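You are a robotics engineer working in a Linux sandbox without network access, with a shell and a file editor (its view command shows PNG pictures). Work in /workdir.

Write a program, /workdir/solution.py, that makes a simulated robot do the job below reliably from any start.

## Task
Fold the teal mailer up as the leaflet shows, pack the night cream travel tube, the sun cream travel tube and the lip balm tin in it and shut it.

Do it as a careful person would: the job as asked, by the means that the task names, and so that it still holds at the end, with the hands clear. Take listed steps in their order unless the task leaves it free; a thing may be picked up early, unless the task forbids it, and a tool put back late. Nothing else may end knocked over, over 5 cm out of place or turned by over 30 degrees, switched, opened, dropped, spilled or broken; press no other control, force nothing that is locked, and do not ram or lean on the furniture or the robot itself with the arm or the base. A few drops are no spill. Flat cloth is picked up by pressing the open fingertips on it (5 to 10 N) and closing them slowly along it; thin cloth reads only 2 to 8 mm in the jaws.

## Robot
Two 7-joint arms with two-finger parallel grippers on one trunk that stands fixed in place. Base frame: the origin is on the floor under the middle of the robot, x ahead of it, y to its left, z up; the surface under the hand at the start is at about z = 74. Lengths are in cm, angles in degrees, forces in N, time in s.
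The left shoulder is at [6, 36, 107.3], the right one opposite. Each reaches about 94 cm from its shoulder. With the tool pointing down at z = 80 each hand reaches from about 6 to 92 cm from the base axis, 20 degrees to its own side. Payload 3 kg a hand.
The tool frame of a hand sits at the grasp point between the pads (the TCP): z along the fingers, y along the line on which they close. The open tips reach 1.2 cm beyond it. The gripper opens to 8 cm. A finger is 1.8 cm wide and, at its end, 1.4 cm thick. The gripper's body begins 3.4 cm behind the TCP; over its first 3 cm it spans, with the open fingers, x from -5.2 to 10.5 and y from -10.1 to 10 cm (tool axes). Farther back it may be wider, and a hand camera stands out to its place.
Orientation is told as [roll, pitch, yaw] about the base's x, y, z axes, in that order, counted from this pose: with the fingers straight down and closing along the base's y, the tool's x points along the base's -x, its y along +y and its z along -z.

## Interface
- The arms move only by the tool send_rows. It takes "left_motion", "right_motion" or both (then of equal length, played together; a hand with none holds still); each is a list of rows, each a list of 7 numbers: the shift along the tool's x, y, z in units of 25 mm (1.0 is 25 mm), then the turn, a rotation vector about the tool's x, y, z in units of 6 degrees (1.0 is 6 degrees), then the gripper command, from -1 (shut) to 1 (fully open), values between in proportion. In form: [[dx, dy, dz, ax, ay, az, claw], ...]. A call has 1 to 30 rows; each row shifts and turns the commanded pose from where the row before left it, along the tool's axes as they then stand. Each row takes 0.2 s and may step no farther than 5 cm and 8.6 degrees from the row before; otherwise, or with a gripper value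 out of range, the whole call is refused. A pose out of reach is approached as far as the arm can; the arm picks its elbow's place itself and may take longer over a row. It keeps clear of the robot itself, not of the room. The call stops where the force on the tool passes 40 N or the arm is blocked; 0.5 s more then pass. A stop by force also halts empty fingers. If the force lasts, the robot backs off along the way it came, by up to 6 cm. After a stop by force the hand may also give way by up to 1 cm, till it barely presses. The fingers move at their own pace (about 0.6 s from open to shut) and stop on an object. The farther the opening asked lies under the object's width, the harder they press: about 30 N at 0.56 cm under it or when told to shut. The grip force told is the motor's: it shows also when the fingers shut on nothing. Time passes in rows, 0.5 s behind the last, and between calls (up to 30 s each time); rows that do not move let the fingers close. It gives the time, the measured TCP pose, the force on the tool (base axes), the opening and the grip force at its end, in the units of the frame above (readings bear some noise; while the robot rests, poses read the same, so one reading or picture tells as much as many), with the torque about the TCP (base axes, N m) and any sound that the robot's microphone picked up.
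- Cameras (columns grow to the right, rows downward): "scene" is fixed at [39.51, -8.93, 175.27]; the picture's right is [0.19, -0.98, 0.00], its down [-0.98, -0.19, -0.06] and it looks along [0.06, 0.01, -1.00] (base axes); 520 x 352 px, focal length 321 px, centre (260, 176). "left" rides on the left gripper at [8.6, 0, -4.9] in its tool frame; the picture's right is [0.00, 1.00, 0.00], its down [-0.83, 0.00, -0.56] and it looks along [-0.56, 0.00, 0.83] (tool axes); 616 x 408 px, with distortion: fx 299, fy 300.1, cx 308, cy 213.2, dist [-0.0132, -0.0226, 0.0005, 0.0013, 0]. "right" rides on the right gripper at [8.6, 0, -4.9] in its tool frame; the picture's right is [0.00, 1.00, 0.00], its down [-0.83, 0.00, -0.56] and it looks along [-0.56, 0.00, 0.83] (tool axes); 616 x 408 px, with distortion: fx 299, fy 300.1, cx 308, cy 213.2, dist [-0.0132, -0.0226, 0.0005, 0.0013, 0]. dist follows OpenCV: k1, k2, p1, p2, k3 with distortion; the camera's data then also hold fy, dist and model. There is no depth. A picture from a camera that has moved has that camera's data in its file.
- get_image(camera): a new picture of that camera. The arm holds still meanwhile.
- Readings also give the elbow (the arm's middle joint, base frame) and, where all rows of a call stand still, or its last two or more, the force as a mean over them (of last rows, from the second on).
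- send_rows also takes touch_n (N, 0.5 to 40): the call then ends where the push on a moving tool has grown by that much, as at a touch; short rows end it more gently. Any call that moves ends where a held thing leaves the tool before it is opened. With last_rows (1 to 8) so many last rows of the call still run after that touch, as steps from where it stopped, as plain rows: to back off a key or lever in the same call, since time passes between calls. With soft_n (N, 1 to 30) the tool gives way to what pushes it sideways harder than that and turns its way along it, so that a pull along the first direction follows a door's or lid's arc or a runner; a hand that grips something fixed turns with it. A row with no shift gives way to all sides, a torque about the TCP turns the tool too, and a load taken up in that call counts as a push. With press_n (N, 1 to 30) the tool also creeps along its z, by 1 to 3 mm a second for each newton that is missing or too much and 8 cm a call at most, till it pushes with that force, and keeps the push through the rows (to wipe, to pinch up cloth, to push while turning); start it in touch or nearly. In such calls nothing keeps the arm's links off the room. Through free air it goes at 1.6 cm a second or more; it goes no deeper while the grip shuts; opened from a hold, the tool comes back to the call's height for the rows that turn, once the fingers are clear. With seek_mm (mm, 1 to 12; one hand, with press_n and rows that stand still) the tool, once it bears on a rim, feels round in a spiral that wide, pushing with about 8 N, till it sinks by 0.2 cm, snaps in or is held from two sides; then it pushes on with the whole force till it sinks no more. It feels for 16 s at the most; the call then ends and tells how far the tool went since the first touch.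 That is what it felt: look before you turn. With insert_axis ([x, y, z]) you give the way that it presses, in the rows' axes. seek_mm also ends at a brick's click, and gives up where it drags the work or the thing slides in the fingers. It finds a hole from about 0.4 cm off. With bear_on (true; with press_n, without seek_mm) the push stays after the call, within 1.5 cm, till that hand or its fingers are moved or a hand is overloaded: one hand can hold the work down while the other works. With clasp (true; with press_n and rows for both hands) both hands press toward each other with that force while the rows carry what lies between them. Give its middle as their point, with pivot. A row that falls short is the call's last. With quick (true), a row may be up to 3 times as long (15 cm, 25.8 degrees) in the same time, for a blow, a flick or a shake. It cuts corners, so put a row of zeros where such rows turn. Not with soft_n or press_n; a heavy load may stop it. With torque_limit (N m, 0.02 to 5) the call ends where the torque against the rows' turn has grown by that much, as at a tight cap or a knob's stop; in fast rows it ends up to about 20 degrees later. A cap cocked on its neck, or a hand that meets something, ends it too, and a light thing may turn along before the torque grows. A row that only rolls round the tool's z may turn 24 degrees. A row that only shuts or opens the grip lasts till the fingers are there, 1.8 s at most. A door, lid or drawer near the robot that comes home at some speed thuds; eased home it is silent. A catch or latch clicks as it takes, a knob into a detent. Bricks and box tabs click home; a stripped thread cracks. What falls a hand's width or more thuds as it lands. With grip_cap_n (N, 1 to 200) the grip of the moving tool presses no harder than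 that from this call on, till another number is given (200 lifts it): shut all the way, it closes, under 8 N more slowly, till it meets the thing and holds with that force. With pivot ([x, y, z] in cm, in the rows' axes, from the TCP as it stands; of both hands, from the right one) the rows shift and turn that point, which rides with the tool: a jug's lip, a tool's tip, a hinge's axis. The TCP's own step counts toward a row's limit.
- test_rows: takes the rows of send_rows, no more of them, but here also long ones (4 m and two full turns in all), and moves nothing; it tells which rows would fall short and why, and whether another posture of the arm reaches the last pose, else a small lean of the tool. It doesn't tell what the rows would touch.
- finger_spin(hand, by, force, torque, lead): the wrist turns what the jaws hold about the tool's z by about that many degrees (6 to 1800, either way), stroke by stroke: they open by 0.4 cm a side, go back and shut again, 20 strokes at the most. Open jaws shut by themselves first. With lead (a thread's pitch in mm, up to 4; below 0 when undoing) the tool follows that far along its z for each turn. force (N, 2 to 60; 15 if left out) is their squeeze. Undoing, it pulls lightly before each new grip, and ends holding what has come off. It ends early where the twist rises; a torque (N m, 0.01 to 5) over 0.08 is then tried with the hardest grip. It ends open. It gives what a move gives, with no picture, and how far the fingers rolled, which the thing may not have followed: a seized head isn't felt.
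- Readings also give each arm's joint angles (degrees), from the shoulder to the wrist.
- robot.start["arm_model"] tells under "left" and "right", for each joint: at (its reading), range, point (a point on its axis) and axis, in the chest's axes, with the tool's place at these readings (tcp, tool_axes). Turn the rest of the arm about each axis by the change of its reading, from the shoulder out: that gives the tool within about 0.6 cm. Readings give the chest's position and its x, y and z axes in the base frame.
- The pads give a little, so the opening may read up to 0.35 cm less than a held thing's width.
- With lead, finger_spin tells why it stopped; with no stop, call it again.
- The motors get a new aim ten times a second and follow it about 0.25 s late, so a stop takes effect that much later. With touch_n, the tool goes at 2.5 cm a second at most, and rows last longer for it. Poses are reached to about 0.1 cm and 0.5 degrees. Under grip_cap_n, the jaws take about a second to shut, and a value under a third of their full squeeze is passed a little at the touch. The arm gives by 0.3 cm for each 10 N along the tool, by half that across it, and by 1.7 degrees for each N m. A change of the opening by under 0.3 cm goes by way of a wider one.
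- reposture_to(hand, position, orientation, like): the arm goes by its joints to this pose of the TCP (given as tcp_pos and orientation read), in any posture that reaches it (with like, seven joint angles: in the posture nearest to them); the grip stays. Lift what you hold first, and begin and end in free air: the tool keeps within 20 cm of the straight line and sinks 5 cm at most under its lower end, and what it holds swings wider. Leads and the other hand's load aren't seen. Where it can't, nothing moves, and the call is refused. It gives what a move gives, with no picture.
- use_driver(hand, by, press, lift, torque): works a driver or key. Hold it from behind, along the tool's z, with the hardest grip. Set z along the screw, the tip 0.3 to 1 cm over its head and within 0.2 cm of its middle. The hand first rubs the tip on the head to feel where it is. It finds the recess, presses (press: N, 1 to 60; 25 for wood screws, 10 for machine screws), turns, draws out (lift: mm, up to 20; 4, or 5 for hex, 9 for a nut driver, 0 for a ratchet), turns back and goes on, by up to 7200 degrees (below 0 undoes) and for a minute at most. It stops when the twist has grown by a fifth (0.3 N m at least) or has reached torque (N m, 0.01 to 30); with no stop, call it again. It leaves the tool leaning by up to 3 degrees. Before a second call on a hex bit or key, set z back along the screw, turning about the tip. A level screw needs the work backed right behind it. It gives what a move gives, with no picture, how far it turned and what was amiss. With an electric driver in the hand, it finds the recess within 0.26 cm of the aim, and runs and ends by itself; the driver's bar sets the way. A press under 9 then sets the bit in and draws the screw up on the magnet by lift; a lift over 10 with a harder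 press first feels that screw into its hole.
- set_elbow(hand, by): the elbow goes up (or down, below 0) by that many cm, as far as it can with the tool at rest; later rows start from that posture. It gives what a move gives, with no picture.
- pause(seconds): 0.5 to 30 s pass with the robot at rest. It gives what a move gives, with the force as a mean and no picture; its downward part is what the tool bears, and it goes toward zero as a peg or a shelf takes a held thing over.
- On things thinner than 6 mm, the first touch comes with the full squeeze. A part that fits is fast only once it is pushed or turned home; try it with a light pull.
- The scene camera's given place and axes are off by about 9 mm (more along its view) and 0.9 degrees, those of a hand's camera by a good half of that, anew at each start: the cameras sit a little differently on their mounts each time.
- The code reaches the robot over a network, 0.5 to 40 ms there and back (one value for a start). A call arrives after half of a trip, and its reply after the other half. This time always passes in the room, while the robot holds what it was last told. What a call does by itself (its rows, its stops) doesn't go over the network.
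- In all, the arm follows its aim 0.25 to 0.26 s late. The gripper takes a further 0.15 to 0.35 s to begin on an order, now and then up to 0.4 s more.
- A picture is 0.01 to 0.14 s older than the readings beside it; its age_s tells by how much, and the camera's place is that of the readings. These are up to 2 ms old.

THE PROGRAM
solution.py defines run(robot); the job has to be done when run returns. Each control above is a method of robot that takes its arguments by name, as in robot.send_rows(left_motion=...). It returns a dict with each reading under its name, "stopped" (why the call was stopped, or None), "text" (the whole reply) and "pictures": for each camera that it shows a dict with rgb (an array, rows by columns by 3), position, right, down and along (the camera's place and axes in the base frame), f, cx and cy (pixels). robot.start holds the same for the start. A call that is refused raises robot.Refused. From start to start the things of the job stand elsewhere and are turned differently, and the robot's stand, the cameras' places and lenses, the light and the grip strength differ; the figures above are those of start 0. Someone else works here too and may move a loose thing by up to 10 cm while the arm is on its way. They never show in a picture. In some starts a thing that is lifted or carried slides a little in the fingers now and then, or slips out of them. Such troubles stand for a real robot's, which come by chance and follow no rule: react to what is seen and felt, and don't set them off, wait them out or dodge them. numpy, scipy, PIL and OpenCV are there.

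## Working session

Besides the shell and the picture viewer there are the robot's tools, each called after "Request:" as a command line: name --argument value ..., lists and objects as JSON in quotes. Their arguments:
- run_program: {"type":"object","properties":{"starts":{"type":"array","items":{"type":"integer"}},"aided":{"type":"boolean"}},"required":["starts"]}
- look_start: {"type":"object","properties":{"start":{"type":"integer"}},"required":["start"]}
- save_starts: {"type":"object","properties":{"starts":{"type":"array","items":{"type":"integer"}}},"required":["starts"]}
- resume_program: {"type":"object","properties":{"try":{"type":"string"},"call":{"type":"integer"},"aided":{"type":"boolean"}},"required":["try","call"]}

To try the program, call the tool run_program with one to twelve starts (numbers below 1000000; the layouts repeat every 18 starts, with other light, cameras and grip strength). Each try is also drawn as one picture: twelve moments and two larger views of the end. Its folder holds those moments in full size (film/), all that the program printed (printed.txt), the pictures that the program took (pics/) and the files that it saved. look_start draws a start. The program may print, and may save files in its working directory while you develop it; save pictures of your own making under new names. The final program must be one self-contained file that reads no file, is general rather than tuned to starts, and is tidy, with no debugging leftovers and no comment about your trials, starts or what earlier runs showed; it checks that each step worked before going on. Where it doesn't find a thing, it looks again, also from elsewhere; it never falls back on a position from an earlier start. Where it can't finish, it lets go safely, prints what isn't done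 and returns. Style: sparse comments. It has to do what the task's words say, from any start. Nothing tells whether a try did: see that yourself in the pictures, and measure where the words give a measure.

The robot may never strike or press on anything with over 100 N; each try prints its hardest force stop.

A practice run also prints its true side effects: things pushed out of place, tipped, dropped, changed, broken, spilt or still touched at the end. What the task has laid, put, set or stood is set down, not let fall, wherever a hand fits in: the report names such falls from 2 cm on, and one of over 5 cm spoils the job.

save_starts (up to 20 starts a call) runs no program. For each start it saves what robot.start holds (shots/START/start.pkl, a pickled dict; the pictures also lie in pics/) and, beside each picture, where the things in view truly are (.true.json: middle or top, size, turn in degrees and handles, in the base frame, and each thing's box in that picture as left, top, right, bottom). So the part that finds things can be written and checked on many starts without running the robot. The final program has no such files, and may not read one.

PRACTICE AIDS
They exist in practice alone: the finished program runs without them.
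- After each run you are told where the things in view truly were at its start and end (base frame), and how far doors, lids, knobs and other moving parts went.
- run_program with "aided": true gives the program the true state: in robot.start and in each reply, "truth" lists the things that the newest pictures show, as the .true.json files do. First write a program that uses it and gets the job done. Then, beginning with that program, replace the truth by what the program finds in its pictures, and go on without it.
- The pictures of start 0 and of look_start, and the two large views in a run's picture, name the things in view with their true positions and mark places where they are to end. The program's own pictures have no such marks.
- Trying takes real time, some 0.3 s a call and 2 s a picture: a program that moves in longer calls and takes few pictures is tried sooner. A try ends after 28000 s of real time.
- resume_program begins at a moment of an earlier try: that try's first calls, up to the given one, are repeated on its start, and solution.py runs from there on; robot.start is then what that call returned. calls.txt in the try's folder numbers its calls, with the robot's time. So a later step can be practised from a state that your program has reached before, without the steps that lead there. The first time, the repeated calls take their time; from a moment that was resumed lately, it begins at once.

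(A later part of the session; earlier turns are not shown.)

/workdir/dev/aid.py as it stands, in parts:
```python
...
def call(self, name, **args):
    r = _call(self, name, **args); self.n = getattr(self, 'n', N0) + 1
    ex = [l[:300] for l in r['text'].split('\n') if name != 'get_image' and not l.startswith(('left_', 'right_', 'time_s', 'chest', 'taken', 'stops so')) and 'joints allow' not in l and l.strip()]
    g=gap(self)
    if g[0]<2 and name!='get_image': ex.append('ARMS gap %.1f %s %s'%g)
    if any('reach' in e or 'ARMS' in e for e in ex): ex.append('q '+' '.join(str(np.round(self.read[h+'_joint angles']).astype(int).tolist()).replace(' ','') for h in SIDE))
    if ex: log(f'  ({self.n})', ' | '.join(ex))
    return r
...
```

```bash
cd /workdir && cat dev/L; for s in 20 24 28 30; do echo "#### $s"; Q=1 dev/L 065 $s 'seat:|rolled|== the (right|left) side' 150; done
```

```text
#!/bin/bash
# dev/L RUN START [grep pattern] [width]
for d in /workdir/runs/$1_start${2:-*}/; do echo "## $(basename $d) $(tail -1 $d/calls.txt)"; cat $d/log.txt | sed 's/np.float64//g; s/array//g; s/the force on the tool passed its limit/FORCE/; s/ (the readings are from after the stop); the commanded pose is now the measured one//; s/hand out of reach, approached as far as the arm can: row[0-9, ]*/SHORT/; s/ (1 is at the shoulder)//; s/  */ /g; s/\[ /[/g; s/ \]/]/g' | sed -E "${Q:+s, [lr]([fb]e|[oti])=[0-9]+( |$),\2,g; s, [lr]([fb]e|[oti])=[0-9]+( |$),\2,g}" | grep -E "${3:-.}" | cut -c1-${4:-240}; grep -A12 Traceback $d/printed.txt | tail -6; done
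#### 20
## 065_start20 322 652.1 s get_image
== the right side wall t=299
[175] rolled l:[-8. 0.1 6.] f[-2.4 0.3 17.8] w6.77 r:[7.8 -1.6 1.8] f[-0.8 -0.4 0.7] w4.01 M[53.8, -0.1, 74.1],-90.0,0 F=90 rbe=90 lw=-2
== the right side wall t=399
[204] rolled l:[-7.9 -0.1 6.] f[-0.4 -1.4 14.8] w6.75 r:[7.9 -1.5 2.] f[-1.6 0.5 1.1] w3.96 M[54.0, 0.2, 74.1],-91.0,0 F=89 rbe=89
[207] seat:closed tip[8.88 -1.45 1.9] f[-6.3 0.5 -0.6] w1.70 g5.4 o88.9 t78.1 i90.9 x=7.62
[208] seat:pinched tip[9.16 -1.42 1.91] f[-0.9 0.9 3.3] w0.89 g43.1 o90.0 t70.2 i109.9 x=8.70
[209] seat:held tip[9.17 -1.41 1.89] f[0.1 0.3 1.8] w0.94 g4.6 o89.9 t71.8 i108.3 x=8.69
[210] seat:pressed tip[9.14 -1.36 1.24] f[3.1 -3.9 15.2] w0.95 g3.6 o89.9 t81.2 i99.1 x=8.69
[212] seat:seated tip[8.98 -1.32 1.18] f[2. -5.4 16.7] w1.37 g0.3 o90.5 t88.9 i91.6 x=8.70
== the left side wall t=470
== the left side wall t=509
[251] rolled l:[-7.8 -1.6 1.7] f[0.1 -0.6 0.3] w4.01 r:[4.9 -5.7 3.1] f[-0.6 0.5 7.1] w0.27 M[54.3, 0.1, 74.2],-90.0,1 F=91 B=88 rbe=90 ri=92
[254] seat:closed tip[-9.05 -1.58 1.65] f[-0.3 0.1 -0.4] w0.00 g31.9 o0.1 t11.8 i-1.2 x=20.89
[255] seat:pinched tip[-9.05 -1.58 1.65] f[-0.2 0.9 -0.4] w0.00 g31.7 o0.1 t11.8 i-1.2 x=20.89
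[256] seat:held tip[-9.06 -1.58 1.65] f[-0.2 -0.6 -0.3] w0.00 g31.1 o0.1 t11.8 i-1.2 x=20.89
[257] seat:pressed tip[-9.06 -1.52 0.3] f[-2.5 -4.4 15.2] w0.00 g31.6 o0.1 t11.8 i-1.2 x=20.89
[259] seat:seated tip[-9.04 -1.49 0.29] f[-4.1 -6. 19.4] w1.40 g0.0 o0.0 t11.8 i-1.2 x=20.89
[262] seat:closed tip[-8.98 -1.55 1.76] f[0.4 -0.3 -0.2] w0.00 g0.0 o0.0 t11.8 i-1.2 x=20.89
[263] seat:pinched tip[-8.98 -1.55 1.75] f[0. -0.1 -0.5] w0.00 g0.1 o0.0 t11.8 i-1.2 x=20.89
[264] seat:held tip[-9.03 -1.47 1.79] f[0.9 -0.2 0.4] w0.81 g0.1 o0.0 t11.8 i-1.2 x=20.89
[265] seat:pressed tip[-8.95 -1.53 0.31] f[-2.1 -3.7 14.7] w0.80 g0.1 o0.0 t11.8 i-1.2 x=20.89
[267] seat:seated tip[-8.99 -1.47 0.3] f[-4. -4.5 17.6] w1.38 g0.0 o0.0 t11.8 i-1.2 x=20.89
[270] seat:closed tip[-9.08 -1.49 1.9] f[0.1 -0.3 -0.9] w0.00 g28.5 o0.0 t11.8 i-1.2 x=20.89
[271] seat:pinched tip[-9.08 -1.49 1.9] f[1.1 1.1 0.7] w0.00 g28.8 o0.0 t11.8 i-1.2 x=20.89
[272] seat:held tip[-9.1 -1.51 1.8] f[-0.2 0.3 0.2] w0.98 g0.0 o0.0 t11.8 i-1.2 x=20.89
[273] seat:pressed tip[-9.07 -1.5 0.31] f[-2.1 -4.3 13.6] w0.98 g0.1 o0.0 t11.8 i-1.2 x=20.89
[275] seat:seated tip[-9.06 -1.48 0.31] f[-2.8 -5.3 17.] w1.36 g0.1 o0.0 t11.8 i-1.2 x=20.89
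[278] seat:closed tip[-9.05 -1.65 1.75] f[0.3 0.6 0.1] w0.00 g19.5 o0.0 t11.8 i-1.2 x=20.89
[279] seat:pinched tip[-9.06 -1.65 1.75] f[0. -0.1 0.1] w0.00 g20.1 o0.0 t11.8 i-1.2 x=20.89
[280] seat:held tip[-9.05 -1.65 1.75] f[-0.2 -0.7 0.9] w0.00 g19.7 o0.0 t11.8 i-1.2 x=20.89
[281] seat:pressed tip[-9.02 -1.6 0.31] f[-1.5 -4.2 11.7] w0.00 g19.5 o0.0 t11.8 i-1.2 x=20.89
[283] seat:seated tip[-9.02 -1.62 0.3] f[-2.9 -6.2 17.6] w1.42 g0.2 o0.0 t11.8 i-1.2 x=20.89
[286] seat:closed tip[-9.08 -1.41 1.82] f[-0.1 0.2 -0.2] w0.00 g9.9 o0.0 t11.8 i-1.2 x=20.89
[287] seat:pinched tip[-9.08 -1.41 1.82] f[0.1 1.4 -0.2] w0.00 g9.8 o0.0 t11.8 i-1.2 x=20.89
[288] seat:held tip[-9.08 -1.43 1.84] f[-0.5 -0.6 0.9] w0.79 g0.1 o0.0 t11.8 i-1.2 x=20.89
[289] seat:pressed tip[-9.05 -1.4 0.33] f[-3.2 -5.2 14.2] w0.78 g0.1 o0.0 t11.8 i-1.2 x=20.89
[291] seat:seated tip[-9.03 -1.38 0.32] f[-3.7 -5. 18.2] w1.36 g0.0 o0.0 t11.8 i-1.2 x=20.89
== the left side wall t=610
#### 24
## 065_start24 346 721.4 s get_image
== the right side wall t=364
[207] rolled l:[-8. 0. 6.] f[0.7 3.6 16.2] w6.78 r:[7.7 -1.6 1.9] f[-1.1 -0.5 1.] w4.03 M[54.1, 0.1, 74.1],-90.0,0 F=90 rbe=90
== the right side wall t=466
[237] rolled l:[-7.9 -0.1 6.] f[-0.5 -3. 17.7] w6.74 r:[7.6 -1.6 1.8] f[1. 0.2 2.1] w4.00 M[54.6, 0.7, 74.1],-91.0,0 F=89 rbe=90
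== the right side wall t=532
[267] rolled l:[-8. -0. 6.] f[-0.3 -0.7 16.2] w6.79 r:[7.8 -1.4 1.9] f[-0.3 0.2 0.] w3.96 M[54.8, 1.5, 74.1],-91.0,0 F=89 rbe=89
[270] seat:closed tip[8.75 -1.39 1.97] f[-5.5 -0.7 3.4] w1.86 g7.5 o88.8 t82.0 i84.9 x=7.42
[271] seat:pinched tip[9.16 -1.35 2.02] f[4.4 -2.8 6.6] w0.91 g27.7 o90.2 t72.0 i108.2 x=8.70
[272] seat:held tip[9.15 -1.35 1.9] f[2.7 -0.5 3.2] w0.94 g4.6 o90.3 t79.9 i100.4 x=8.69
[273] seat:pressed tip[9.15 -1.32 1.23] f[4.8 -1.6 14.8] w0.95 g4.5 o90.2 t82.9 i97.3 x=8.67
[275] seat:seated tip[9.01 -1.29 1.14] f[2.3 -5.9 18.6] w1.37 g0.1 o90.5 t89.6 i90.2 x=8.63
== the left side wall t=597
== the left side wall t=638
== the left side wall t=678
#### 28
## 065_start28 372 742.5 s get_image
== the right side wall t=336
[189] rolled l:[-7.9 0.1 6.] f[-1.1 0.2 15.6] w6.80 r:[7.8 -1.5 1.9] f[-0.9 0.1 0.7] w4.01 M[53.3, 0.3, 74.1],-89.0,0 F=90 rbe=89
[192] seat:closed tip[8.99 -1.53 1.85] f[0.6 -0.1 1.1] w1.47 g5.0 o89.3 t73.0 i99.3 x=7.95
[193] seat:pinched tip[9.11 -1.5 1.87] f[3.4 0.7 1.9] w0.89 g33.1 o90.1 t67.8 i112.2 x=8.70
[194] seat:held tip[9.1 -1.54 1.87] f[3. -0.2 0.4] w0.96 g5.0 o90.1 t67.8 i112.2 x=8.70
[195] seat:pressed tip[9.03 -1.39 1.2] f[5.3 -3. 12.8] w0.93 g3.8 o89.9 t80.4 i99.8 x=8.68
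[197] seat:seated tip[8.9 -1.33 1.11] f[2.8 -5.4 18.] w1.36 g0.1 o90.5 t88.2 i92.2 x=8.69
== the left side wall t=439
[215] rolled l:[-7.9 -1.5 2.] f[1.4 -1.6 2.8] w4.00 r:[5.1 -5.5 3.] f[1.5 0.5 7.8] w0.29 M[53.8, 0.2, 74.1],-90.0,0 F=89 lo=90 rt=87
[218] seat:closed tip[-8.76 -1.62 2.04] f[9. -2.8 4.4] w1.91 g6.9 o88.8 t84.9 i80.4 x=7.26
[219] seat:pinched tip[-9.04 -1.52 2.11] f[2.6 -2.4 7.3] w0.91 g34.8 o90.0 t70.3 i109.8 x=8.70
[220] seat:held tip[-9.05 -1.57 1.99] f[3.3 -1.5 1.9] w0.96 g3.5 o89.7 t79.7 i100.6 x=8.69
[221] seat:pressed tip[-9.05 -1.48 1.19] f[1.9 -2. 14.5] w0.96 g4.0 o89.6 t82.5 i97.9 x=8.69
[223] seat:seated tip[-8.91 -1.52 1.1] f[-1.3 -5.8 18.5] w1.37 g0.1 o90.4 t89.3 i90.5 x=8.63
#### 30
## 065_start30 354 718.2 s get_image
== the right side wall t=316
[179] rolled l:[-8. 0. 6.] f[-0.1 2.6 18.6] w6.77 r:[7.8 -1.5 1.8] f[-1.4 -0.9 1.2] w4.02 M[55.1, -0.2, 74.1],-91.0,0 F=90 rbe=90
[182] seat:closed tip[8.81 -1.51 1.97] f[-4.7 -0.4 3.9] w1.75 g8.5 o88.9 t80.3 i87.5 x=7.50
[183] seat:pinched tip[9.2 -1.47 1.99] f[3.5 -4. 7.4] w0.89 g30.1 o90.0 t71.7 i108.5 x=8.70
[184] seat:held tip[9.2 -1.45 1.87] f[3. -1. 3.8] w0.97 g4.2 o90.0 t79.9 i100.5 x=8.70
[185] seat:pressed tip[9.19 -1.43 1.24] f[2.7 -2.9 14.4] w0.97 g3.8 o89.7 t82.0 i98.4 x=8.70
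[187] seat:seated tip[9.03 -1.37 1.15] f[1.1 -4.4 17.8] w1.33 g0.0 o90.5 t88.7 i91.2 x=8.64
== the left side wall t=422
[205] rolled l:[-7.7 -1.5 1.7] f[2.1 -0.2 1.3] w3.97 r:[5. -5.2 2.8] f[1.5 0.8 7.8] w0.26 M[55.8, -0.2, 74.1],-91.0,0 F=89 rbe=90 ro=90
[208] seat:closed tip[-8.8 -1.49 1.91] f[6.3 -2.5 5.9] w1.79 g8.8 o88.8 t81.4 i85.8 x=7.44
[209] seat:pinched tip[-9.04 -1.41 1.93] f[0.7 -4.2 9.4] w0.89 g30.4 o90.0 t72.0 i108.1 x=8.69
[210] seat:held tip[-9.05 -1.4 1.84] f[0.9 -1.9 3.6] w0.94 g4.5 o89.7 t80.2 i100.2 x=8.70
[211] seat:pressed tip[-9.02 -1.35 1.24] f[-0.6 -1.7 15.1] w0.94 g4.4 o89.8 t82.7 i97.7 x=8.69
[213] seat:seated tip[-8.86 -1.34 1.15] f[-0. -7.6 17.6] w1.35 g0.1 o90.4 t89.3 i89.9 x=8.57
```

```bash
cd /workdir && sed -i "s/if g\[0\]<2 and name/if g[0]<.45 and name/" dev/aid.py && for s in 28 22; do dev/L 065 $s . 230 | grep -v 'ARMS gap [12]' | awk '/== the left side/{c++} c==1' | grep -v seat: | head -16; done; for s in 20 29; do dev/L 065 $s . 230 | grep -v 'ARMS gap [12]' | awk '/== the left side/{c++} c==1' | grep -v seat: | head -8; done
```

```text
== the left side wall t=439
[208] hold r:[4.9 -5.6 3.] f[1.8 -1.9 10.1] w0.29 M[53.6, 0.4, 74.1],-89.0,0 F=90 B=91 lfe=75 rfe=90 lbe=86 ro=90 rt=87 ri=92
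[210] tipped l:[-26.2 -3.1 28.9] f[-0. -0.7 0.1] w8.00 r:[5. -3.3 7.5] f[0.2 -0.1 0.1] w0.29 M[54.1, 0.4, 76.6],-89.0,25 F=90 B=91 lfe=75 rfe=90 lbe=86 ro=90 rt=87 ri=92
[213] caught l:[-21.2 -3.2 1.4] f[-0.4 -0.5 -0.4] w0.00 r:[4.9 -5.6 3.] f[0.1 -1.4 8.2] w0.29 M[53.7, 0.4, 74.2],-90.0,0 F=90 B=91 lfe=75 rfe=90 lo=10 lt=5 li=4 ro=90 rt=87 ri=92
[214] lifted l:[-8.9 -1.5 10.2] f[-1.6 -0.5 -0.2] w0.00 r:[5.1 -5.5 3.] f[0.3 1.8 7.4] w0.29 M[54.0, 0.2, 74.1],-90.0,0 F=88 lfe=89 rfe=90 lbe=89 lo=85 lt=17 li=8 ro=90 rt=87 ri=92
 (215) ARMS gap 0.8 l5 l5 | q [30,30,1,128,-1,22,33] [41,28,-4,131,76,22,-125]
[215] rolled l:[-7.9 -1.5 2.] f[1.4 -1.6 2.8] w4.00 r:[5.1 -5.5 3.] f[1.5 0.5 7.8] w0.29 M[53.8, 0.2, 74.1],-90.0,0 F=89 lfe=90 rfe=90 lbe=90 lo=90 lt=99 li=48 ro=90 rt=87 ri=92
[226] led r:[5. -5.6 3.2] f[0.2 -0.2 -0.6] w0.29 M[53.6, 0.4, 74.3],-89.0,1 F=89 lfe=90 rfe=90 lbe=90 lo=90 lt=89 li=90 ro=90 rt=87 ri=92
[227] let go r:[5. -5.6 3.2] f[0.1 0.5 -0.3] w4.00 M[53.5, 0.4, 74.1],-89.0,0 F=89 lfe=90 rfe=90 lbe=90 lo=90 lt=89 li=90 ro=90 rt=87 ri=92
[231] look [53.7 0.6] -88.8 fit0.84 mis0.011 err[0.2 0.2] 0.2 F=90/nan B=91/nan lbe=89/nan lfe=89/90 lo=92/90 lt=89/89 li=89/90 rbe=89/nan rfe=89/90
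== packing the lip balm tin t=490
 inspect lip balm tin 0.5555555555555556 0
[236] lip b at [63.5 -42.7] 0 like0.95 err[-0.3 -0.1]
[239] lip b gripped w0.04 fz0.0 inhand[-3.1 -7.3 1.1] tilt0
!! trouble the lip balm tin is not in the fingers
[239] trouble l:[-26.1 -2.4 28.7] f[-0.8 -0.1 0.1] w7.99 r:[43.5 8.8 0.7] f[-0.7 0.6 0.] w0.04 M[53.5, 0.4, 74.1],-89.0,0 lfe=90 lbe=90 lo=90 lt=89 li=90 rt=87
== the left side wall t=526
[259] hold r:[5. -5.7 3.1] f[0.5 -0.9 10.] w0.28 M[55.6, 0.4, 74.1],-93.0,0 F=90 B=90 lfe=58 rfe=90 lbe=68 rbe=90 ro=90 rt=89 ri=90
[261] tipped l:[-25.7 -4.5 28.8] f[-0.3 -0.5 -0.4] w7.99 r:[5. -3.3 7.8] f[-0.7 0.3 -0.9] w0.28 M[56.2, 0.5, 76.7],-93.0,26 F=91 B=90 lfe=58 rfe=90 lbe=68 rbe=90 ro=90 rt=89 ri=90
[264] caught l:[-21.2 -3.2 1.3] f[-1.9 -0.7 -0.6] w0.03 r:[5. -5.7 3.] f[0.2 -0.7 8.7] w0.28 M[55.7, 0.4, 74.1],-94.0,0 F=89 B=90 lfe=59 rfe=90 rbe=90 lo=6 lt=9 li=8 ro=90 rt=89 ri=90
[265] lifted l:[-8.8 -1.5 9.8] f[1.1 -0.4 0.4] w0.03 r:[5. -5.7 3.] f[-0.5 -0.3 9.2] w0.28 M[55.7, 0.4, 74.1],-93.0,0 F=90 lfe=59 rfe=90 lbe=68 rbe=90 ro=90 rt=89 ri=90
 (266) ARMS gap 0.8 l5 l5 | q [23,33,6,123,-9,24,33] [62,32,-26,128,84,32,-123]
[266] rolled l:[-7.9 -1.6 1.7] f[-0.1 -0.8 0.5] w4.02 r:[5. -5.7 3.] f[0.5 -1.3 9.6] w0.28 M[55.6, 0.5, 74.2],-93.0,1 F=91 lfe=45 rfe=90 lbe=68 rbe=90 lt=12 ro=90 rt=89 ri=90
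 (304) stopped in row 4 (left hand): FORCE at 40 N
[310] led r:[5. -5.8 3.5] f[0.8 0.4 -0.4] w0.28 M[55.5, 0.5, 74.6],-92.0,0 F=90 lfe=58 rfe=90 lbe=68 rbe=90 ro=90 rt=89 ri=90
[311] let go r:[5. -5.8 3.5] f[0.2 -0.1 -0.1] w3.97 M[55.5, 0.5, 74.2],-93.0,0 F=90 lfe=58 rfe=90 lbe=68 rbe=90 ro=90 rt=89 ri=90
[315] look [55.7 0.5] -92.2 fit0.90 mis0.009 err[0.2 -0.] 0.8 F=92/nan B=89/nan lbe=77/68 lfe=75/58 lo=-0/nan lt=5/12 li=5/-1 rbe=89/nan rfe=88/90
== the left side wall t=470
[223] hold r:[5.1 -5.6 3.1] f[1.2 -1.5 9.8] w0.28 M[54.3, 0.1, 74.1],-91.0,0 F=90 B=88 lfe=57 rfe=90 lbe=68 rbe=90 ro=90 rt=88 ri=91
[225] tipped l:[-26.1 -3.8 28.9] f[0. -0.4 -0.1] w7.94 r:[5.1 -3.2 7.7] f[0.8 0.8 0.4] w0.28 M[54.8, 0.1, 76.7],-91.0,25 F=90 B=88 lfe=58 rfe=90 lbe=68 rbe=90 ro=90 rt=88 ri=91
[228] caught l:[-21.3 -3.2 1.5] f[0.7 -0.6 -0.2] w0.02 r:[5.1 -5.6 3.1] f[-0.1 0.7 10.5] w0.29 M[54.3, 0.1, 74.1],-91.0,0 F=89 B=88 lfe=58 rfe=90 rbe=90 lo=7 lt=8 li=7 ro=90 rt=88 ri=91
[229] lifted l:[-8.8 -1.6 10.1] f[-0.4 -0.6 0.4] w0.02 r:[5.1 -5.6 3.1] f[-1. 2.3 8.3] w0.29 M[54.3, 0.1, 74.1],-91.0,0 F=89 lfe=58 rfe=90 lbe=68 rbe=90 ro=90 rt=88 ri=91
 (230) the left forearm leant on something, up to 18 N | stopped in row 13 (right hand): the arm was blocked (forearm on the other arm); the commanded pose is now the measured one | ARMS gap 0.1 l5 l5 | q [29,28,2,127,0,24,29] [69
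!! trouble stopped in row 13 (right hand): the arm was blocked (forearm on the ot
[230] trouble l:[-7.6 -1.1 4.5] f[-2.1 1.5 3.8] w4.01 r:[5.2 -5.5 3.1] f[2.7 -0.4 1.] w0.28 M[54.2, 0.0, 74.2],-91.0,0 F=91 lfe=64 rfe=90 lbe=68 rbe=90 lt=7 ro=90 rt=88 ri=91
== the left side wall t=540
[265] hold r:[5. -5.5 3.] f[0.9 -2.2 10.8] w0.29 M[54.2, 0.9, 74.1],-91.0,0 F=90 B=91 lfe=60 rfe=90 lbe=68 rbe=90 ro=90 rt=89 ri=90
[267] tipped l:[-25.8 -4. 28.8] f[0.8 0.6 -0.4] w8.01 r:[5.1 -3.2 7.6] f[0.5 -0.8 0.8] w0.29 M[54.8, 0.8, 76.6],-92.0,25 F=90 B=91 lfe=60 rfe=90 lbe=68 rbe=90 ro=90 rt=89 ri=90
[270] caught l:[-21.1 -3.2 1.5] f[-2. -0.7 -0.3] w0.00 r:[5. -5.5 3.] f[0.2 0.9 7.6] w0.29 M[54.3, 0.8, 74.1],-92.0,0 F=89 B=90 lfe=60 rfe=90 rbe=90 lo=7 lt=9 li=8 ro=90 rt=89 ri=90
[271] lifted l:[-8.6 -1.5 10.1] f[-0.2 -0.6 -0.7] w0.00 r:[5. -5.5 3.] f[0.4 -0.7 8.6] w0.29 M[54.3, 0.8, 74.1],-92.0,0 F=89 lfe=61 rfe=90 lbe=69 rbe=90 ro=90 rt=89 ri=90
 (272) the left forearm leant on something, up to 20 N | stopped in row 13 (right hand): the arm was blocked (forearm on the other arm); the commanded pose is now the measured one | ARMS gap 0.1 l5 l5 | q [24,27,6,128,-3,24,30] [7
!! trouble stopped in row 13 (right hand): the arm was blocked (forearm on the ot
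[272] trouble l:[-7.5 -1. 4.6] f[-0.7 1.3 5.6] w4.05 r:[5.2 -5.5 3.] f[1.4 -0.1 2.9] w0.29 M[54.2, 0.7, 74.2],-92.0,0 F=91 lfe=64 rfe=90 lbe=69 rbe=90 lt=10 ro=90 rt=89 ri=90
```

```bash
cd /workdir && ls dev; sed -n 228,232p runs/065_start20/calls.txt | cut -c1-300
```

```text
L
aid.py
b
base.py
cal1.py
carry.py
clear.py
common.py
ed.py
fix.pkl
ik.py
l
lib.py
m
mock.py
off.py
plan.py
sol_lid.py
src_ctx5
t.py
t1.py
t_lid_end.py
t_probe.py
tabs.pkl
228 489.0 s send_rows
229 492.2 s send_rows
230 495.6 s send_rows
231 496.5 s send_rows
232 498.0 s send_rows
```

```bash
cd /workdir; cat dev/ik.py; Q=1 dev/L 065 26 . 200 | tail -42; dev/L 065 28 . 200 | sed -n '/packing the lip/,/packing the sun/p' | head -24
```

```text
exec(open('/workdir/dev/clear.py').read())
import pickle
AM=pickle.load(open('/workdir/shots/0/start.pkl','rb'))['arm_model']
def _m(h):
    m=AM[h]
    if 'joints' in m: J=m['joints']; d={k:np.array([j[k] for j in J],float) for k in('at','range','point','axis')}
    else: d={k:np.array(m[k],float) for k in('at','range','point','axis')}
    d['tcp']=np.array(m['tcp'],float); d['R']=np.array(m['tool_axes'],float).T; return d
M={h:_m(h) for h in SIDE}; CH=vec(0,0,107.3)
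def fk(h,q):
    m=M[h]; R=np.eye(3); t=np.zeros(3); P=[];A=[]
    for a,p,d in zip(m['axis'],m['point'],q-m['at']):
        P.append(R@p+t+CH); A.append(R@unit(a)); T=rot(a,d); R,t=R@T,t+R@(p-T@p)
    return R@m['tcp']+t+CH,R@m['R'],np.array(P),np.array(A)
PLAIN=vec(18,-8,-4,132,0,56,-76)
def ik(h,q,p,R,it=4,pull=.15):
    lo,hi=M[h]['range'].T
    for k in range(it):
        pp,RR,P,A=fk(h,q); J=np.vstack([np.cross(A,pp-P).T*np.pi/180,A.T*.3]); e=np.r_[p-pp,.3*rotvec(R@RR.T)]
        free=np.ones(7,bool)
        for _ in range(3):
            Jf=J*free; Ji=Jf.T@np.linalg.inv(Jf@Jf.T+1e-4*np.eye(6)); g=np.zeros(7); g[2]=-q[2]*pull*(k<it-2)
            dq=Ji@e+(np.eye(7)-Ji@Jf)@g*free; bad=((q+dq<lo)&(dq<0))|((q+dq>hi)&(dq>0))
            if not (bad&free).any(): break
            free&=~bad
        q=np.clip(q+dq*min(1,25/max(abs(dq).max(),1e-9)),lo,hi)
    pp,RR,_,_=fk(h,q); return q,norm(p-pp)+.1*norm(rotvec(R@RR.T))
def balls(h,q,w):
    p,Rt,P,A=fk(h,q); wr=P[5]; inn=-SIDE[h]*A[5]; back=unit(P[3]-wr); up=-Rt[:,2]; f=p+10*up
    S=[('l5',wr+7.2*inn,5.8),('l6',wr-1*inn,5.2),('l6',f+11.7*up,4.8),('l6',f+14.5*up,4.5),('l7',f+4*up,4.6),('elb',P[3],7.5)]
    S+=[('fin',wr+9*inn+k*back,3) for k in(6,10,14)]+[('fore',wr+k*back+(3 if k<20 else 0)*inn,5.5) for k in(18,24,30)]
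    S+=[('body',p+Rt@[0,y,z],2.6) for y in(-7.8,-4,0,4,7.8) for z in(-5.8,-8)]+[('blk',p+Rt@[-3.6,0,-6.5],2),('cam',p+Rt@[8.7,0,-5.6],2.3),('cam',p+Rt@[5,0,-9],1.5)]
    return S
class Sim(Hands):
    def __init__(s,x=50,y=0):
        s.q={}; s.aim={}; s.grip={h:8 for h in SIDE}; s.bearing=None; s.reset()
        for h,sg in SIDE.items():
            q=PLAIN.copy(); s.aim[h]=(vec(x,y+26*sg,104),lean(level(90*sg)))
            for _ in range(8): q,e=ik(h,q,*s.aim[h])
            s.q[h]=q
    def reset(s): s.gap=(99,); s.err={h:0 for h in SIDE}; s.qs={h:[] for h in SIDE}; s.minx=99
    def pose(s,h): return s.aim[h]
    def width(s,h): return s.grip[h]
    def force(s,h): return np.zeros(3)
    def press(s,*a,**k): pass
    def move(s,ways,step=3.,turn=7.,**o):
        S=s.plan(ways,max(step,2),7)
        for rows in zip(*S.values()):
            for h,(p,R,w) in zip(S,rows):
                s.q[h],e=ik(h,s.q[h],p,R); s.err[h]=max(s.err[h],e); s.qs[h].append(s.q[h]); s.aim[h]=(p,R); s.grip[h]=w
            L,Rr=(balls(h,s.q[h],0) for h in SIDE)
            D=np.linalg.norm(np.array([a[1] for a in L])[:,None]-np.array([b[1] for b in Rr]),axis=2)-np.array([a[2] for a in L])[:,None]-np.array([b[2] for b in Rr])
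            i,j=np.unravel_index(D.argmin(),D.shape); s.gap=min(s.gap,(round(D.min(),1),L[i][0],Rr[j][0]))
            s.minx=min(99,s.minx,*[b[1][0]-b[2] for b in L+Rr if abs(b[1][1])<22 and b[1][2]<115])
        return True
    def show(s,tag=''):
        o=f'{tag:11s} gap {s.gap[0]:.1f} {"/".join(s.gap[1:])} minx {s.minx:.0f}'
        for h in SIDE:
            if s.qs[h]:
                Q=np.array(s.qs[h]); o+=f' | {h[0]} e{s.err[h]:.1f} q4 {Q[:,3].min():.0f}..{Q[:,3].max():.0f} q5 {Q[:,4].min():.0f}..{Q[:,4].max():.0f} q6 {Q[:,5].min():.0f}..{Q[:,5].max():.0f} q7 {Q[:,6].min():.0f}..{Q[:,6].max():.0f}'
        print(o); s.reset()
def st(H,tag='',*a): H.show(tag)
def log(*a): pass
[32] lip b at [71.5 -32.4] 0 like0.97 err[-0.2 0.]
[35] lip b gripped w4.31 fz0.1 inhand[0.2 0. 0.9] tilt0
[36] lip b parked w4.31 fz0.6 inhand[0.3 0. 0.8] tilt0
[39] lip b at [68.4 -37.2] 0 like0.97 err[-0.2 0.1]
[42] look [62.5 17.6] 166.0 fit0.99 mis0.003 err[-0.1 0.] 0.0
== clearing the sun cream tube away t=71
[44] sun c at [53.6 -25.] 172 like0.92 err[0.1 -0.] 0
[47] sun c gripped w3.00 fz0.0 inhand[-0.1 -0. 0.9] tilt97
[48] sun c parked w3.00 fz-0.7 inhand[-0. 0. 1.] tilt97
[51] sun c at [55.4 -37.3] 179 like0.92 err[0.1 -0.1] -0
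[54] look [62.5 17.6] 166.0 fit1.00 mis0.003 err[-0.1 0.] 0.0
== the front wall t=91
== pushing the blank to the table edge t=91
 push to [58.34 17.01 73.99] -148.9555629361173 {'left': (7, -11.1, -90, -90), 'right': (-4.5, 27, 90, 90)}
[69] look [56.6 15.7] -148.1 fit0.99 mis0.002 err[-0. 0.] -0.1
== pushing the blank to the table edge t=116
 push to [48.98 0. 73.99] -90.0 {'left': (-14.2, 8.4, 180, 180), 'right': (7.7, 24.4, 0, 0)}
[83] look [47.9 -0.2] -89.0 fit1.00 mis0.003 err[-0.1 0.] -0.0
== pushing the blank to the table edge t=141
 push to [48.98 0. 73.99] -90.00000000000001 {'left': (-18.3, -5.17, 267, 267), 'right': (18.3, -5.17, -87, -87)}
 resync left [-0.12 -0.03 0.4] [0.2 -0. 0.]
[92] look [48.9 -0.1] -89.9 fit1.00 mis0.003 err[-0.1 0.] 0.1
[95] under l:[0.1 0.6 0.8] f[-2.8 -3. 17.2] w7.99 r:[-0. -11.1 -2.4] f[0.3 -0. 0.] w4.02 M[49.0, -0.1, 74.1],-90.0,0 
 (96) stopped in row 3 (left hand): FORCE at 40 N
 (98) stopped in row 3 (left hand): FORCE at 40 N
[100] front over l:[0.2 0.8 0.8] f[-2.7 -2.7 14.4] w7.99 r:[0.1 -3.1 2.6] f[0.2 1.1 -1.1] w4.02 M[49.9, -0.2, 74.1],-90.0,0 
 resync left [0.27 0.13 0.25] [-0.1 -0.1 -0.1]
[106] look [49.8 -0.2] -89.6 fit1.00 mis0.003 err[-0.1 -0.] 0.4 F=1/nan
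== the front wall t=190
== pushing the blank to the table edge t=190
 push to [48.98 -0.04 73.99] -89.62495094743569 {'left': (-18.3, 5.17, 93, 93), 'right': (10.9, 20.5, 69, 69)}
[115] look [48.9 -0.1] -89.0 fit1.00 mis0.003 err[-0. -0.1] -0.0 F=0/nan
 (118) stopped in row 4 (left hand): FORCE at 40 N
!! trouble stopped in row 4 (left hand): FORCE a
[118] trouble l:[0.3 0.6 0.8] f[-1.3 0.1 2.] w7.99 r:[-0.2 -11. -2.2] f[0.4 0.5 -0.4] w3.98 M[49.0, -0.1, 74.1],-89.0,0 
[129] look [48.9 -0.1] -89.1 fit0.99 mis0.002 err[-0.1 0.] -0.1 F=1/nan
== the front wall t=233
 (132) stopped in row 4 (left hand): FORCE at 40 N
!! trouble stopped in row 4 (left hand): FORCE a
[132] trouble l:[0.1 0.6 0.8] f[-1. -0.1 1.] w7.98 r:[0.1 -10.9 -2.5] f[0.3 0.3 0.8] w3.97 M[49.1, -0.1, 74.1],-89.0,0 
[143] look [49. -0.1] -89.1 fit1.00 mis0.003 err[-0.1 0.] -0.1 F=-0/nan
GIVE UP the front wall did not succeed
== packing the lip balm tin t=490
 inspect lip balm tin 0.5555555555555556 0
[236] lip b at [63.5 -42.7] 0 like0.95 err[-0.3 -0.1]
[239] lip b gripped w0.04 fz0.0 inhand[-3.1 -7.3 1.1] tilt0
!! trouble the lip balm tin is not in the fingers
[239] trouble l:[-26.1 -2.4 28.7] f[-0.8 -0.1 0.1] w7.99 r:[43.5 8.8 0.7] f[-0.7 0.6 0.] w0.04 M[53.5, 0.4, 74.1],-89.0,0 lfe=90 lbe=90 lo=90 lt=89 li=90 rt=87
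[246] look [53.7 0.6] -88.8 fit0.86 mis0.011 err[0.2 0.2] 0.2 L=1/nan
== packing the lip balm tin t=516
 inspect lip balm tin 0.2222222222222222 0
[251] lip b at [66.7 -49.9] 0 like0.95 err[-0.2 -0.1]
[253] lip b at [66.8 -49.9] 0 like0.96 err[-0.3 -0.1]
[256] lip b gripped w4.26 fz0.4 inhand[0.4 0. 0.9] tilt0
[260] lip b seat 56 58 w4.26 fz0.5 inhand[0.4 -0. 0.9] tilt3
[262] lip b in w4.26 fz0.4 inhand[0.4 -0.1 0.9] tilt3 box[0. -3.2 1.8]
 inspect lip balm tin 14.444444444444445 0
[269] look [53.7 0.6] -88.9 fit0.86 mis0.010 err[0.2 0.2] 0.1 L=1/nan
== packing the sun cream tube t=552
```

```bash
cd /workdir && for r in 064 065; do Q=1 dev/L $r '*' '^##|under l:\[-?0|front over|survey z' 150; done; ls runs/065_start26/film; sed -n 92,100p runs/065_start26/calls.txt
```

```text
## 064_start18 403 807.1 s get_image
survey z 74.01 vision 74.22 edge 30.625 0.0 0.9839337877312561
[62] under l:[0.1 0.6 0.7] f[-1.4 -4.7 16.1] w8.0 r:[0.1 -11.4 -3.4] f[0.7 -0.4 -1.2] w4.0 M[39.2, -0.4, 74.1],-93.0,0 
[63] front over l:[0.2 0.9 0.7] f[0.6 2.2 12.3] w8.0 r:[-0.1 -3.1 2.8] f[-0. -1.1 4.4] w4.0 M[39.5, -0.5, 74.1],-93.0,0 F=132
## 064_start20 99 178.8 s get_image
survey z 73.98 vision 74.05 edge 40.625 0.0 0.9666837519220912
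[60] under l:[-0. 0.7 0.8] f[-2.1 -4.6 14.2] w8.0 r:[-0. -11. -2.2] f[-0.1 -0.4 0.3] w4.0 M[48.8, 0.0, 74.1],-90.0,0 
[61] front over l:[0.1 0.9 0.8] f[0.4 -0.7 16.] w8.0 r:[-0.1 -3.1 3.] f[-1.2 -2.7 2.6] w4.0 M[49.0, -0.1, 74.1],-90.0,0 F=134
## 064_start22 410 810.4 s get_image
survey z 74.02 vision 73.98 edge 40.375 0.0 0.9898828541001065
[86] under l:[0.1 0.7 0.7] f[-3.1 -4.3 18.] w8.0 r:[-0.2 -10.9 -2.4] f[-0.6 0.1 0.] w4.0 M[49.1, -0.2, 74.1],-89.0,0 
[87] front over l:[0.1 0.9 0.7] f[-0.4 0.6 14.6] w8.0 r:[-0.2 -3. 2.8] f[-0.7 -2.5 5.7] w4.0 M[49.2, -0.2, 74.1],-89.0,0 F=135
## 064_start24 263 563.8 s get_image
survey z 74.00 vision 74.23 edge 35.625 0.0 0.9747817652764307
[91] under l:[0.2 0.7 0.8] f[-3.1 -6.2 18.3] w8.0 r:[0.1 -11.2 -2.] f[0.2 -0. 0.3] w4.0 M[44.1, -0.1, 74.1],-90.0,0 
[92] front over l:[0.2 0.8 0.8] f[1.6 0.2 13.2] w8.0 r:[0.1 -3.2 3.2] f[0.9 -1.5 4.2] w4.0 M[44.3, -0.2, 74.1],-89.0,0 F=131
## 065_start20 322 652.1 s get_image
survey z 73.98 vision 74.05 edge 40.625 0.0 0.9702564102564103
[60] under l:[0. 0.7 0.8] f[-3.2 -5.8 18.2] w8.01 r:[0. -11. -2.3] f[0.4 -0.4 -0.4] w3.95 M[49.3, -0.2, 74.1],-90.0,0 
[61] front over l:[0.1 0.9 0.8] f[-0.5 0. 14.6] w8.01 r:[-0.1 -3. 2.9] f[-1.1 -1.2 4.7] w3.94 M[49.5, -0.2, 74.1],-90.0,0 F=134
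## 065_start22 436 827.8 s get_image
survey z 74.01 vision 73.97 edge 40.375 0.0 0.9861111111111112
[95] under l:[0.2 0.6 0.8] f[-2.7 -3.4 15.7] w8.01 r:[-0. -11.1 -2.3] f[-0.2 -0.2 0.1] w4.00 M[49.0, 0.1, 74.1],-90.0,0 
[96] front over l:[0.3 0.8 0.7] f[0.7 1.1 13.6] w8.01 r:[-0.1 -3.2 2.9] f[-1.4 -1.7 4.4] w4.00 M[49.2, 0.0, 74.1],-90.0,0 F=133
## 065_start24 346 721.4 s get_image
survey z 74.00 vision 74.17 edge 35.625 0.0 0.9760421657882128
[91] under l:[0.1 0.6 0.7] f[-3.6 -3.2 16.7] w7.96 r:[0. -11.1 -2.1] f[0.9 -0.1 0.7] w4.00 M[43.7, 0.0, 74.1],-90.0,0 
[92] front over l:[0.2 0.8 0.7] f[0.5 -0.7 14.3] w7.97 r:[0. -3.1 3.2] f[-0.2 -0.9 4.1] w4.00 M[43.9, 0.0, 74.1],-90.0,0 F=132
## 065_start26 143 261.3 s get_image
survey z 73.99 vision 74.09 edge 40.375 0.0 0.9878755930416447
[95] under l:[0.1 0.6 0.8] f[-2.8 -3. 17.2] w7.99 r:[-0. -11.1 -2.4] f[0.3 -0. 0.] w4.02 M[49.0, -0.1, 74.1],-90.0,0 
[100] front over l:[0.2 0.8 0.8] f[-2.7 -2.7 14.4] w7.99 r:[0.1 -3.1 2.6] f[0.2 1.1 -1.1] w4.02 M[49.9, -0.2, 74.1],-90.0,0 
## 065_start27 334 685.8 s get_image
survey z 73.96 vision 74.10 edge 40.375 0.0 0.9846232701178883
[70] under l:[-0. 0.5 0.8] f[-1.4 -4.3 15.3] w7.99 r:[-0.1 -10.8 -2.2] f[0.1 0.4 0.9] w3.99 M[48.7, -0.1, 74.1],-90.0,0 
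[71] front over l:[0.1 0.6 0.8] f[-0.7 0.9 12.8] w7.99 r:[-0.1 -2.9 3.] f[0.4 -1.7 2.3] w3.99 M[48.9, -0.2, 74.1],-90.0,0 F=134
## 065_start28 372 742.5 s get_image
survey z 74.03 vision 73.99 edge 35.625 0.0 0.9737771053958648
[73] under l:[0.1 0.7 0.7] f[-1.8 -2.8 13.5] w7.96 r:[-0. -11. -2.1] f[0.6 0.2 -0.6] w4.00 M[44.2, -0.3, 74.1],-89.0,0 
[74] front over l:[0.1 0.9 0.7] f[-0.5 0.3 12.9] w7.96 r:[-0. -3.1 3.] f[-0.9 -1. 4.1] w4.00 M[44.4, -0.4, 74.1],-88.0,0 F=133
## 065_start29 323 661.1 s get_image
survey z 73.99 vision 74.10 edge 40.625 0.0 0.951171875
[100] under l:[0.2 0.6 0.8] f[-2.1 -5.4 17.6] w8.00 r:[0. -11. -2.1] f[-0.4 -0.5 0.4] w4.01 M[49.4, -0.1, 74.1],-91.0,0 
[101] front over l:[0.2 0.9 0.8] f[1.1 0.7 14.2] w8.00 r:[0.1 -3. 3.] f[0.8 -1.3 4.] w3.99 M[49.7, -0.2, 74.1],-91.0,0 F=132
## 065_start30 354 718.2 s get_image
survey z 73.99 vision 74.05 edge 35.625 0.0 0.9814070351758793
[62] under l:[-0.1 0.5 0.8] f[-4.2 -4.7 15.6] w7.99 r:[-0.1 -11. -2.2] f[-0.1 -0.9 -0.7] w4.01 M[44.0, 0.5, 74.1],-87.0,0 
[63] front over l:[0. 0.7 0.8] f[-0.5 1. 14.8] w7.99 r:[-0.2 -3. 2.9] f[1.3 -2.1 2.5] w4.01 M[44.2, 0.5, 74.1],-87.0,0 F=134
00_0s.png
01_25s.png
02_44s.png
03_57s.png
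04_77s.png
05_96s.png
06_116s.png
07_141s.png
08_167s.png
09_190s.png
10_226s.png
11_261s.png
92 157.2 s get_image
93 162.3 s send_rows
94 167.0 s send_rows
95 169.0 s send_rows
96 170.0 s send_rows
97 171.9 s send_rows
98 173.0 s send_rows
99 174.9 s send_rows
100 180.1 s send_rows
```

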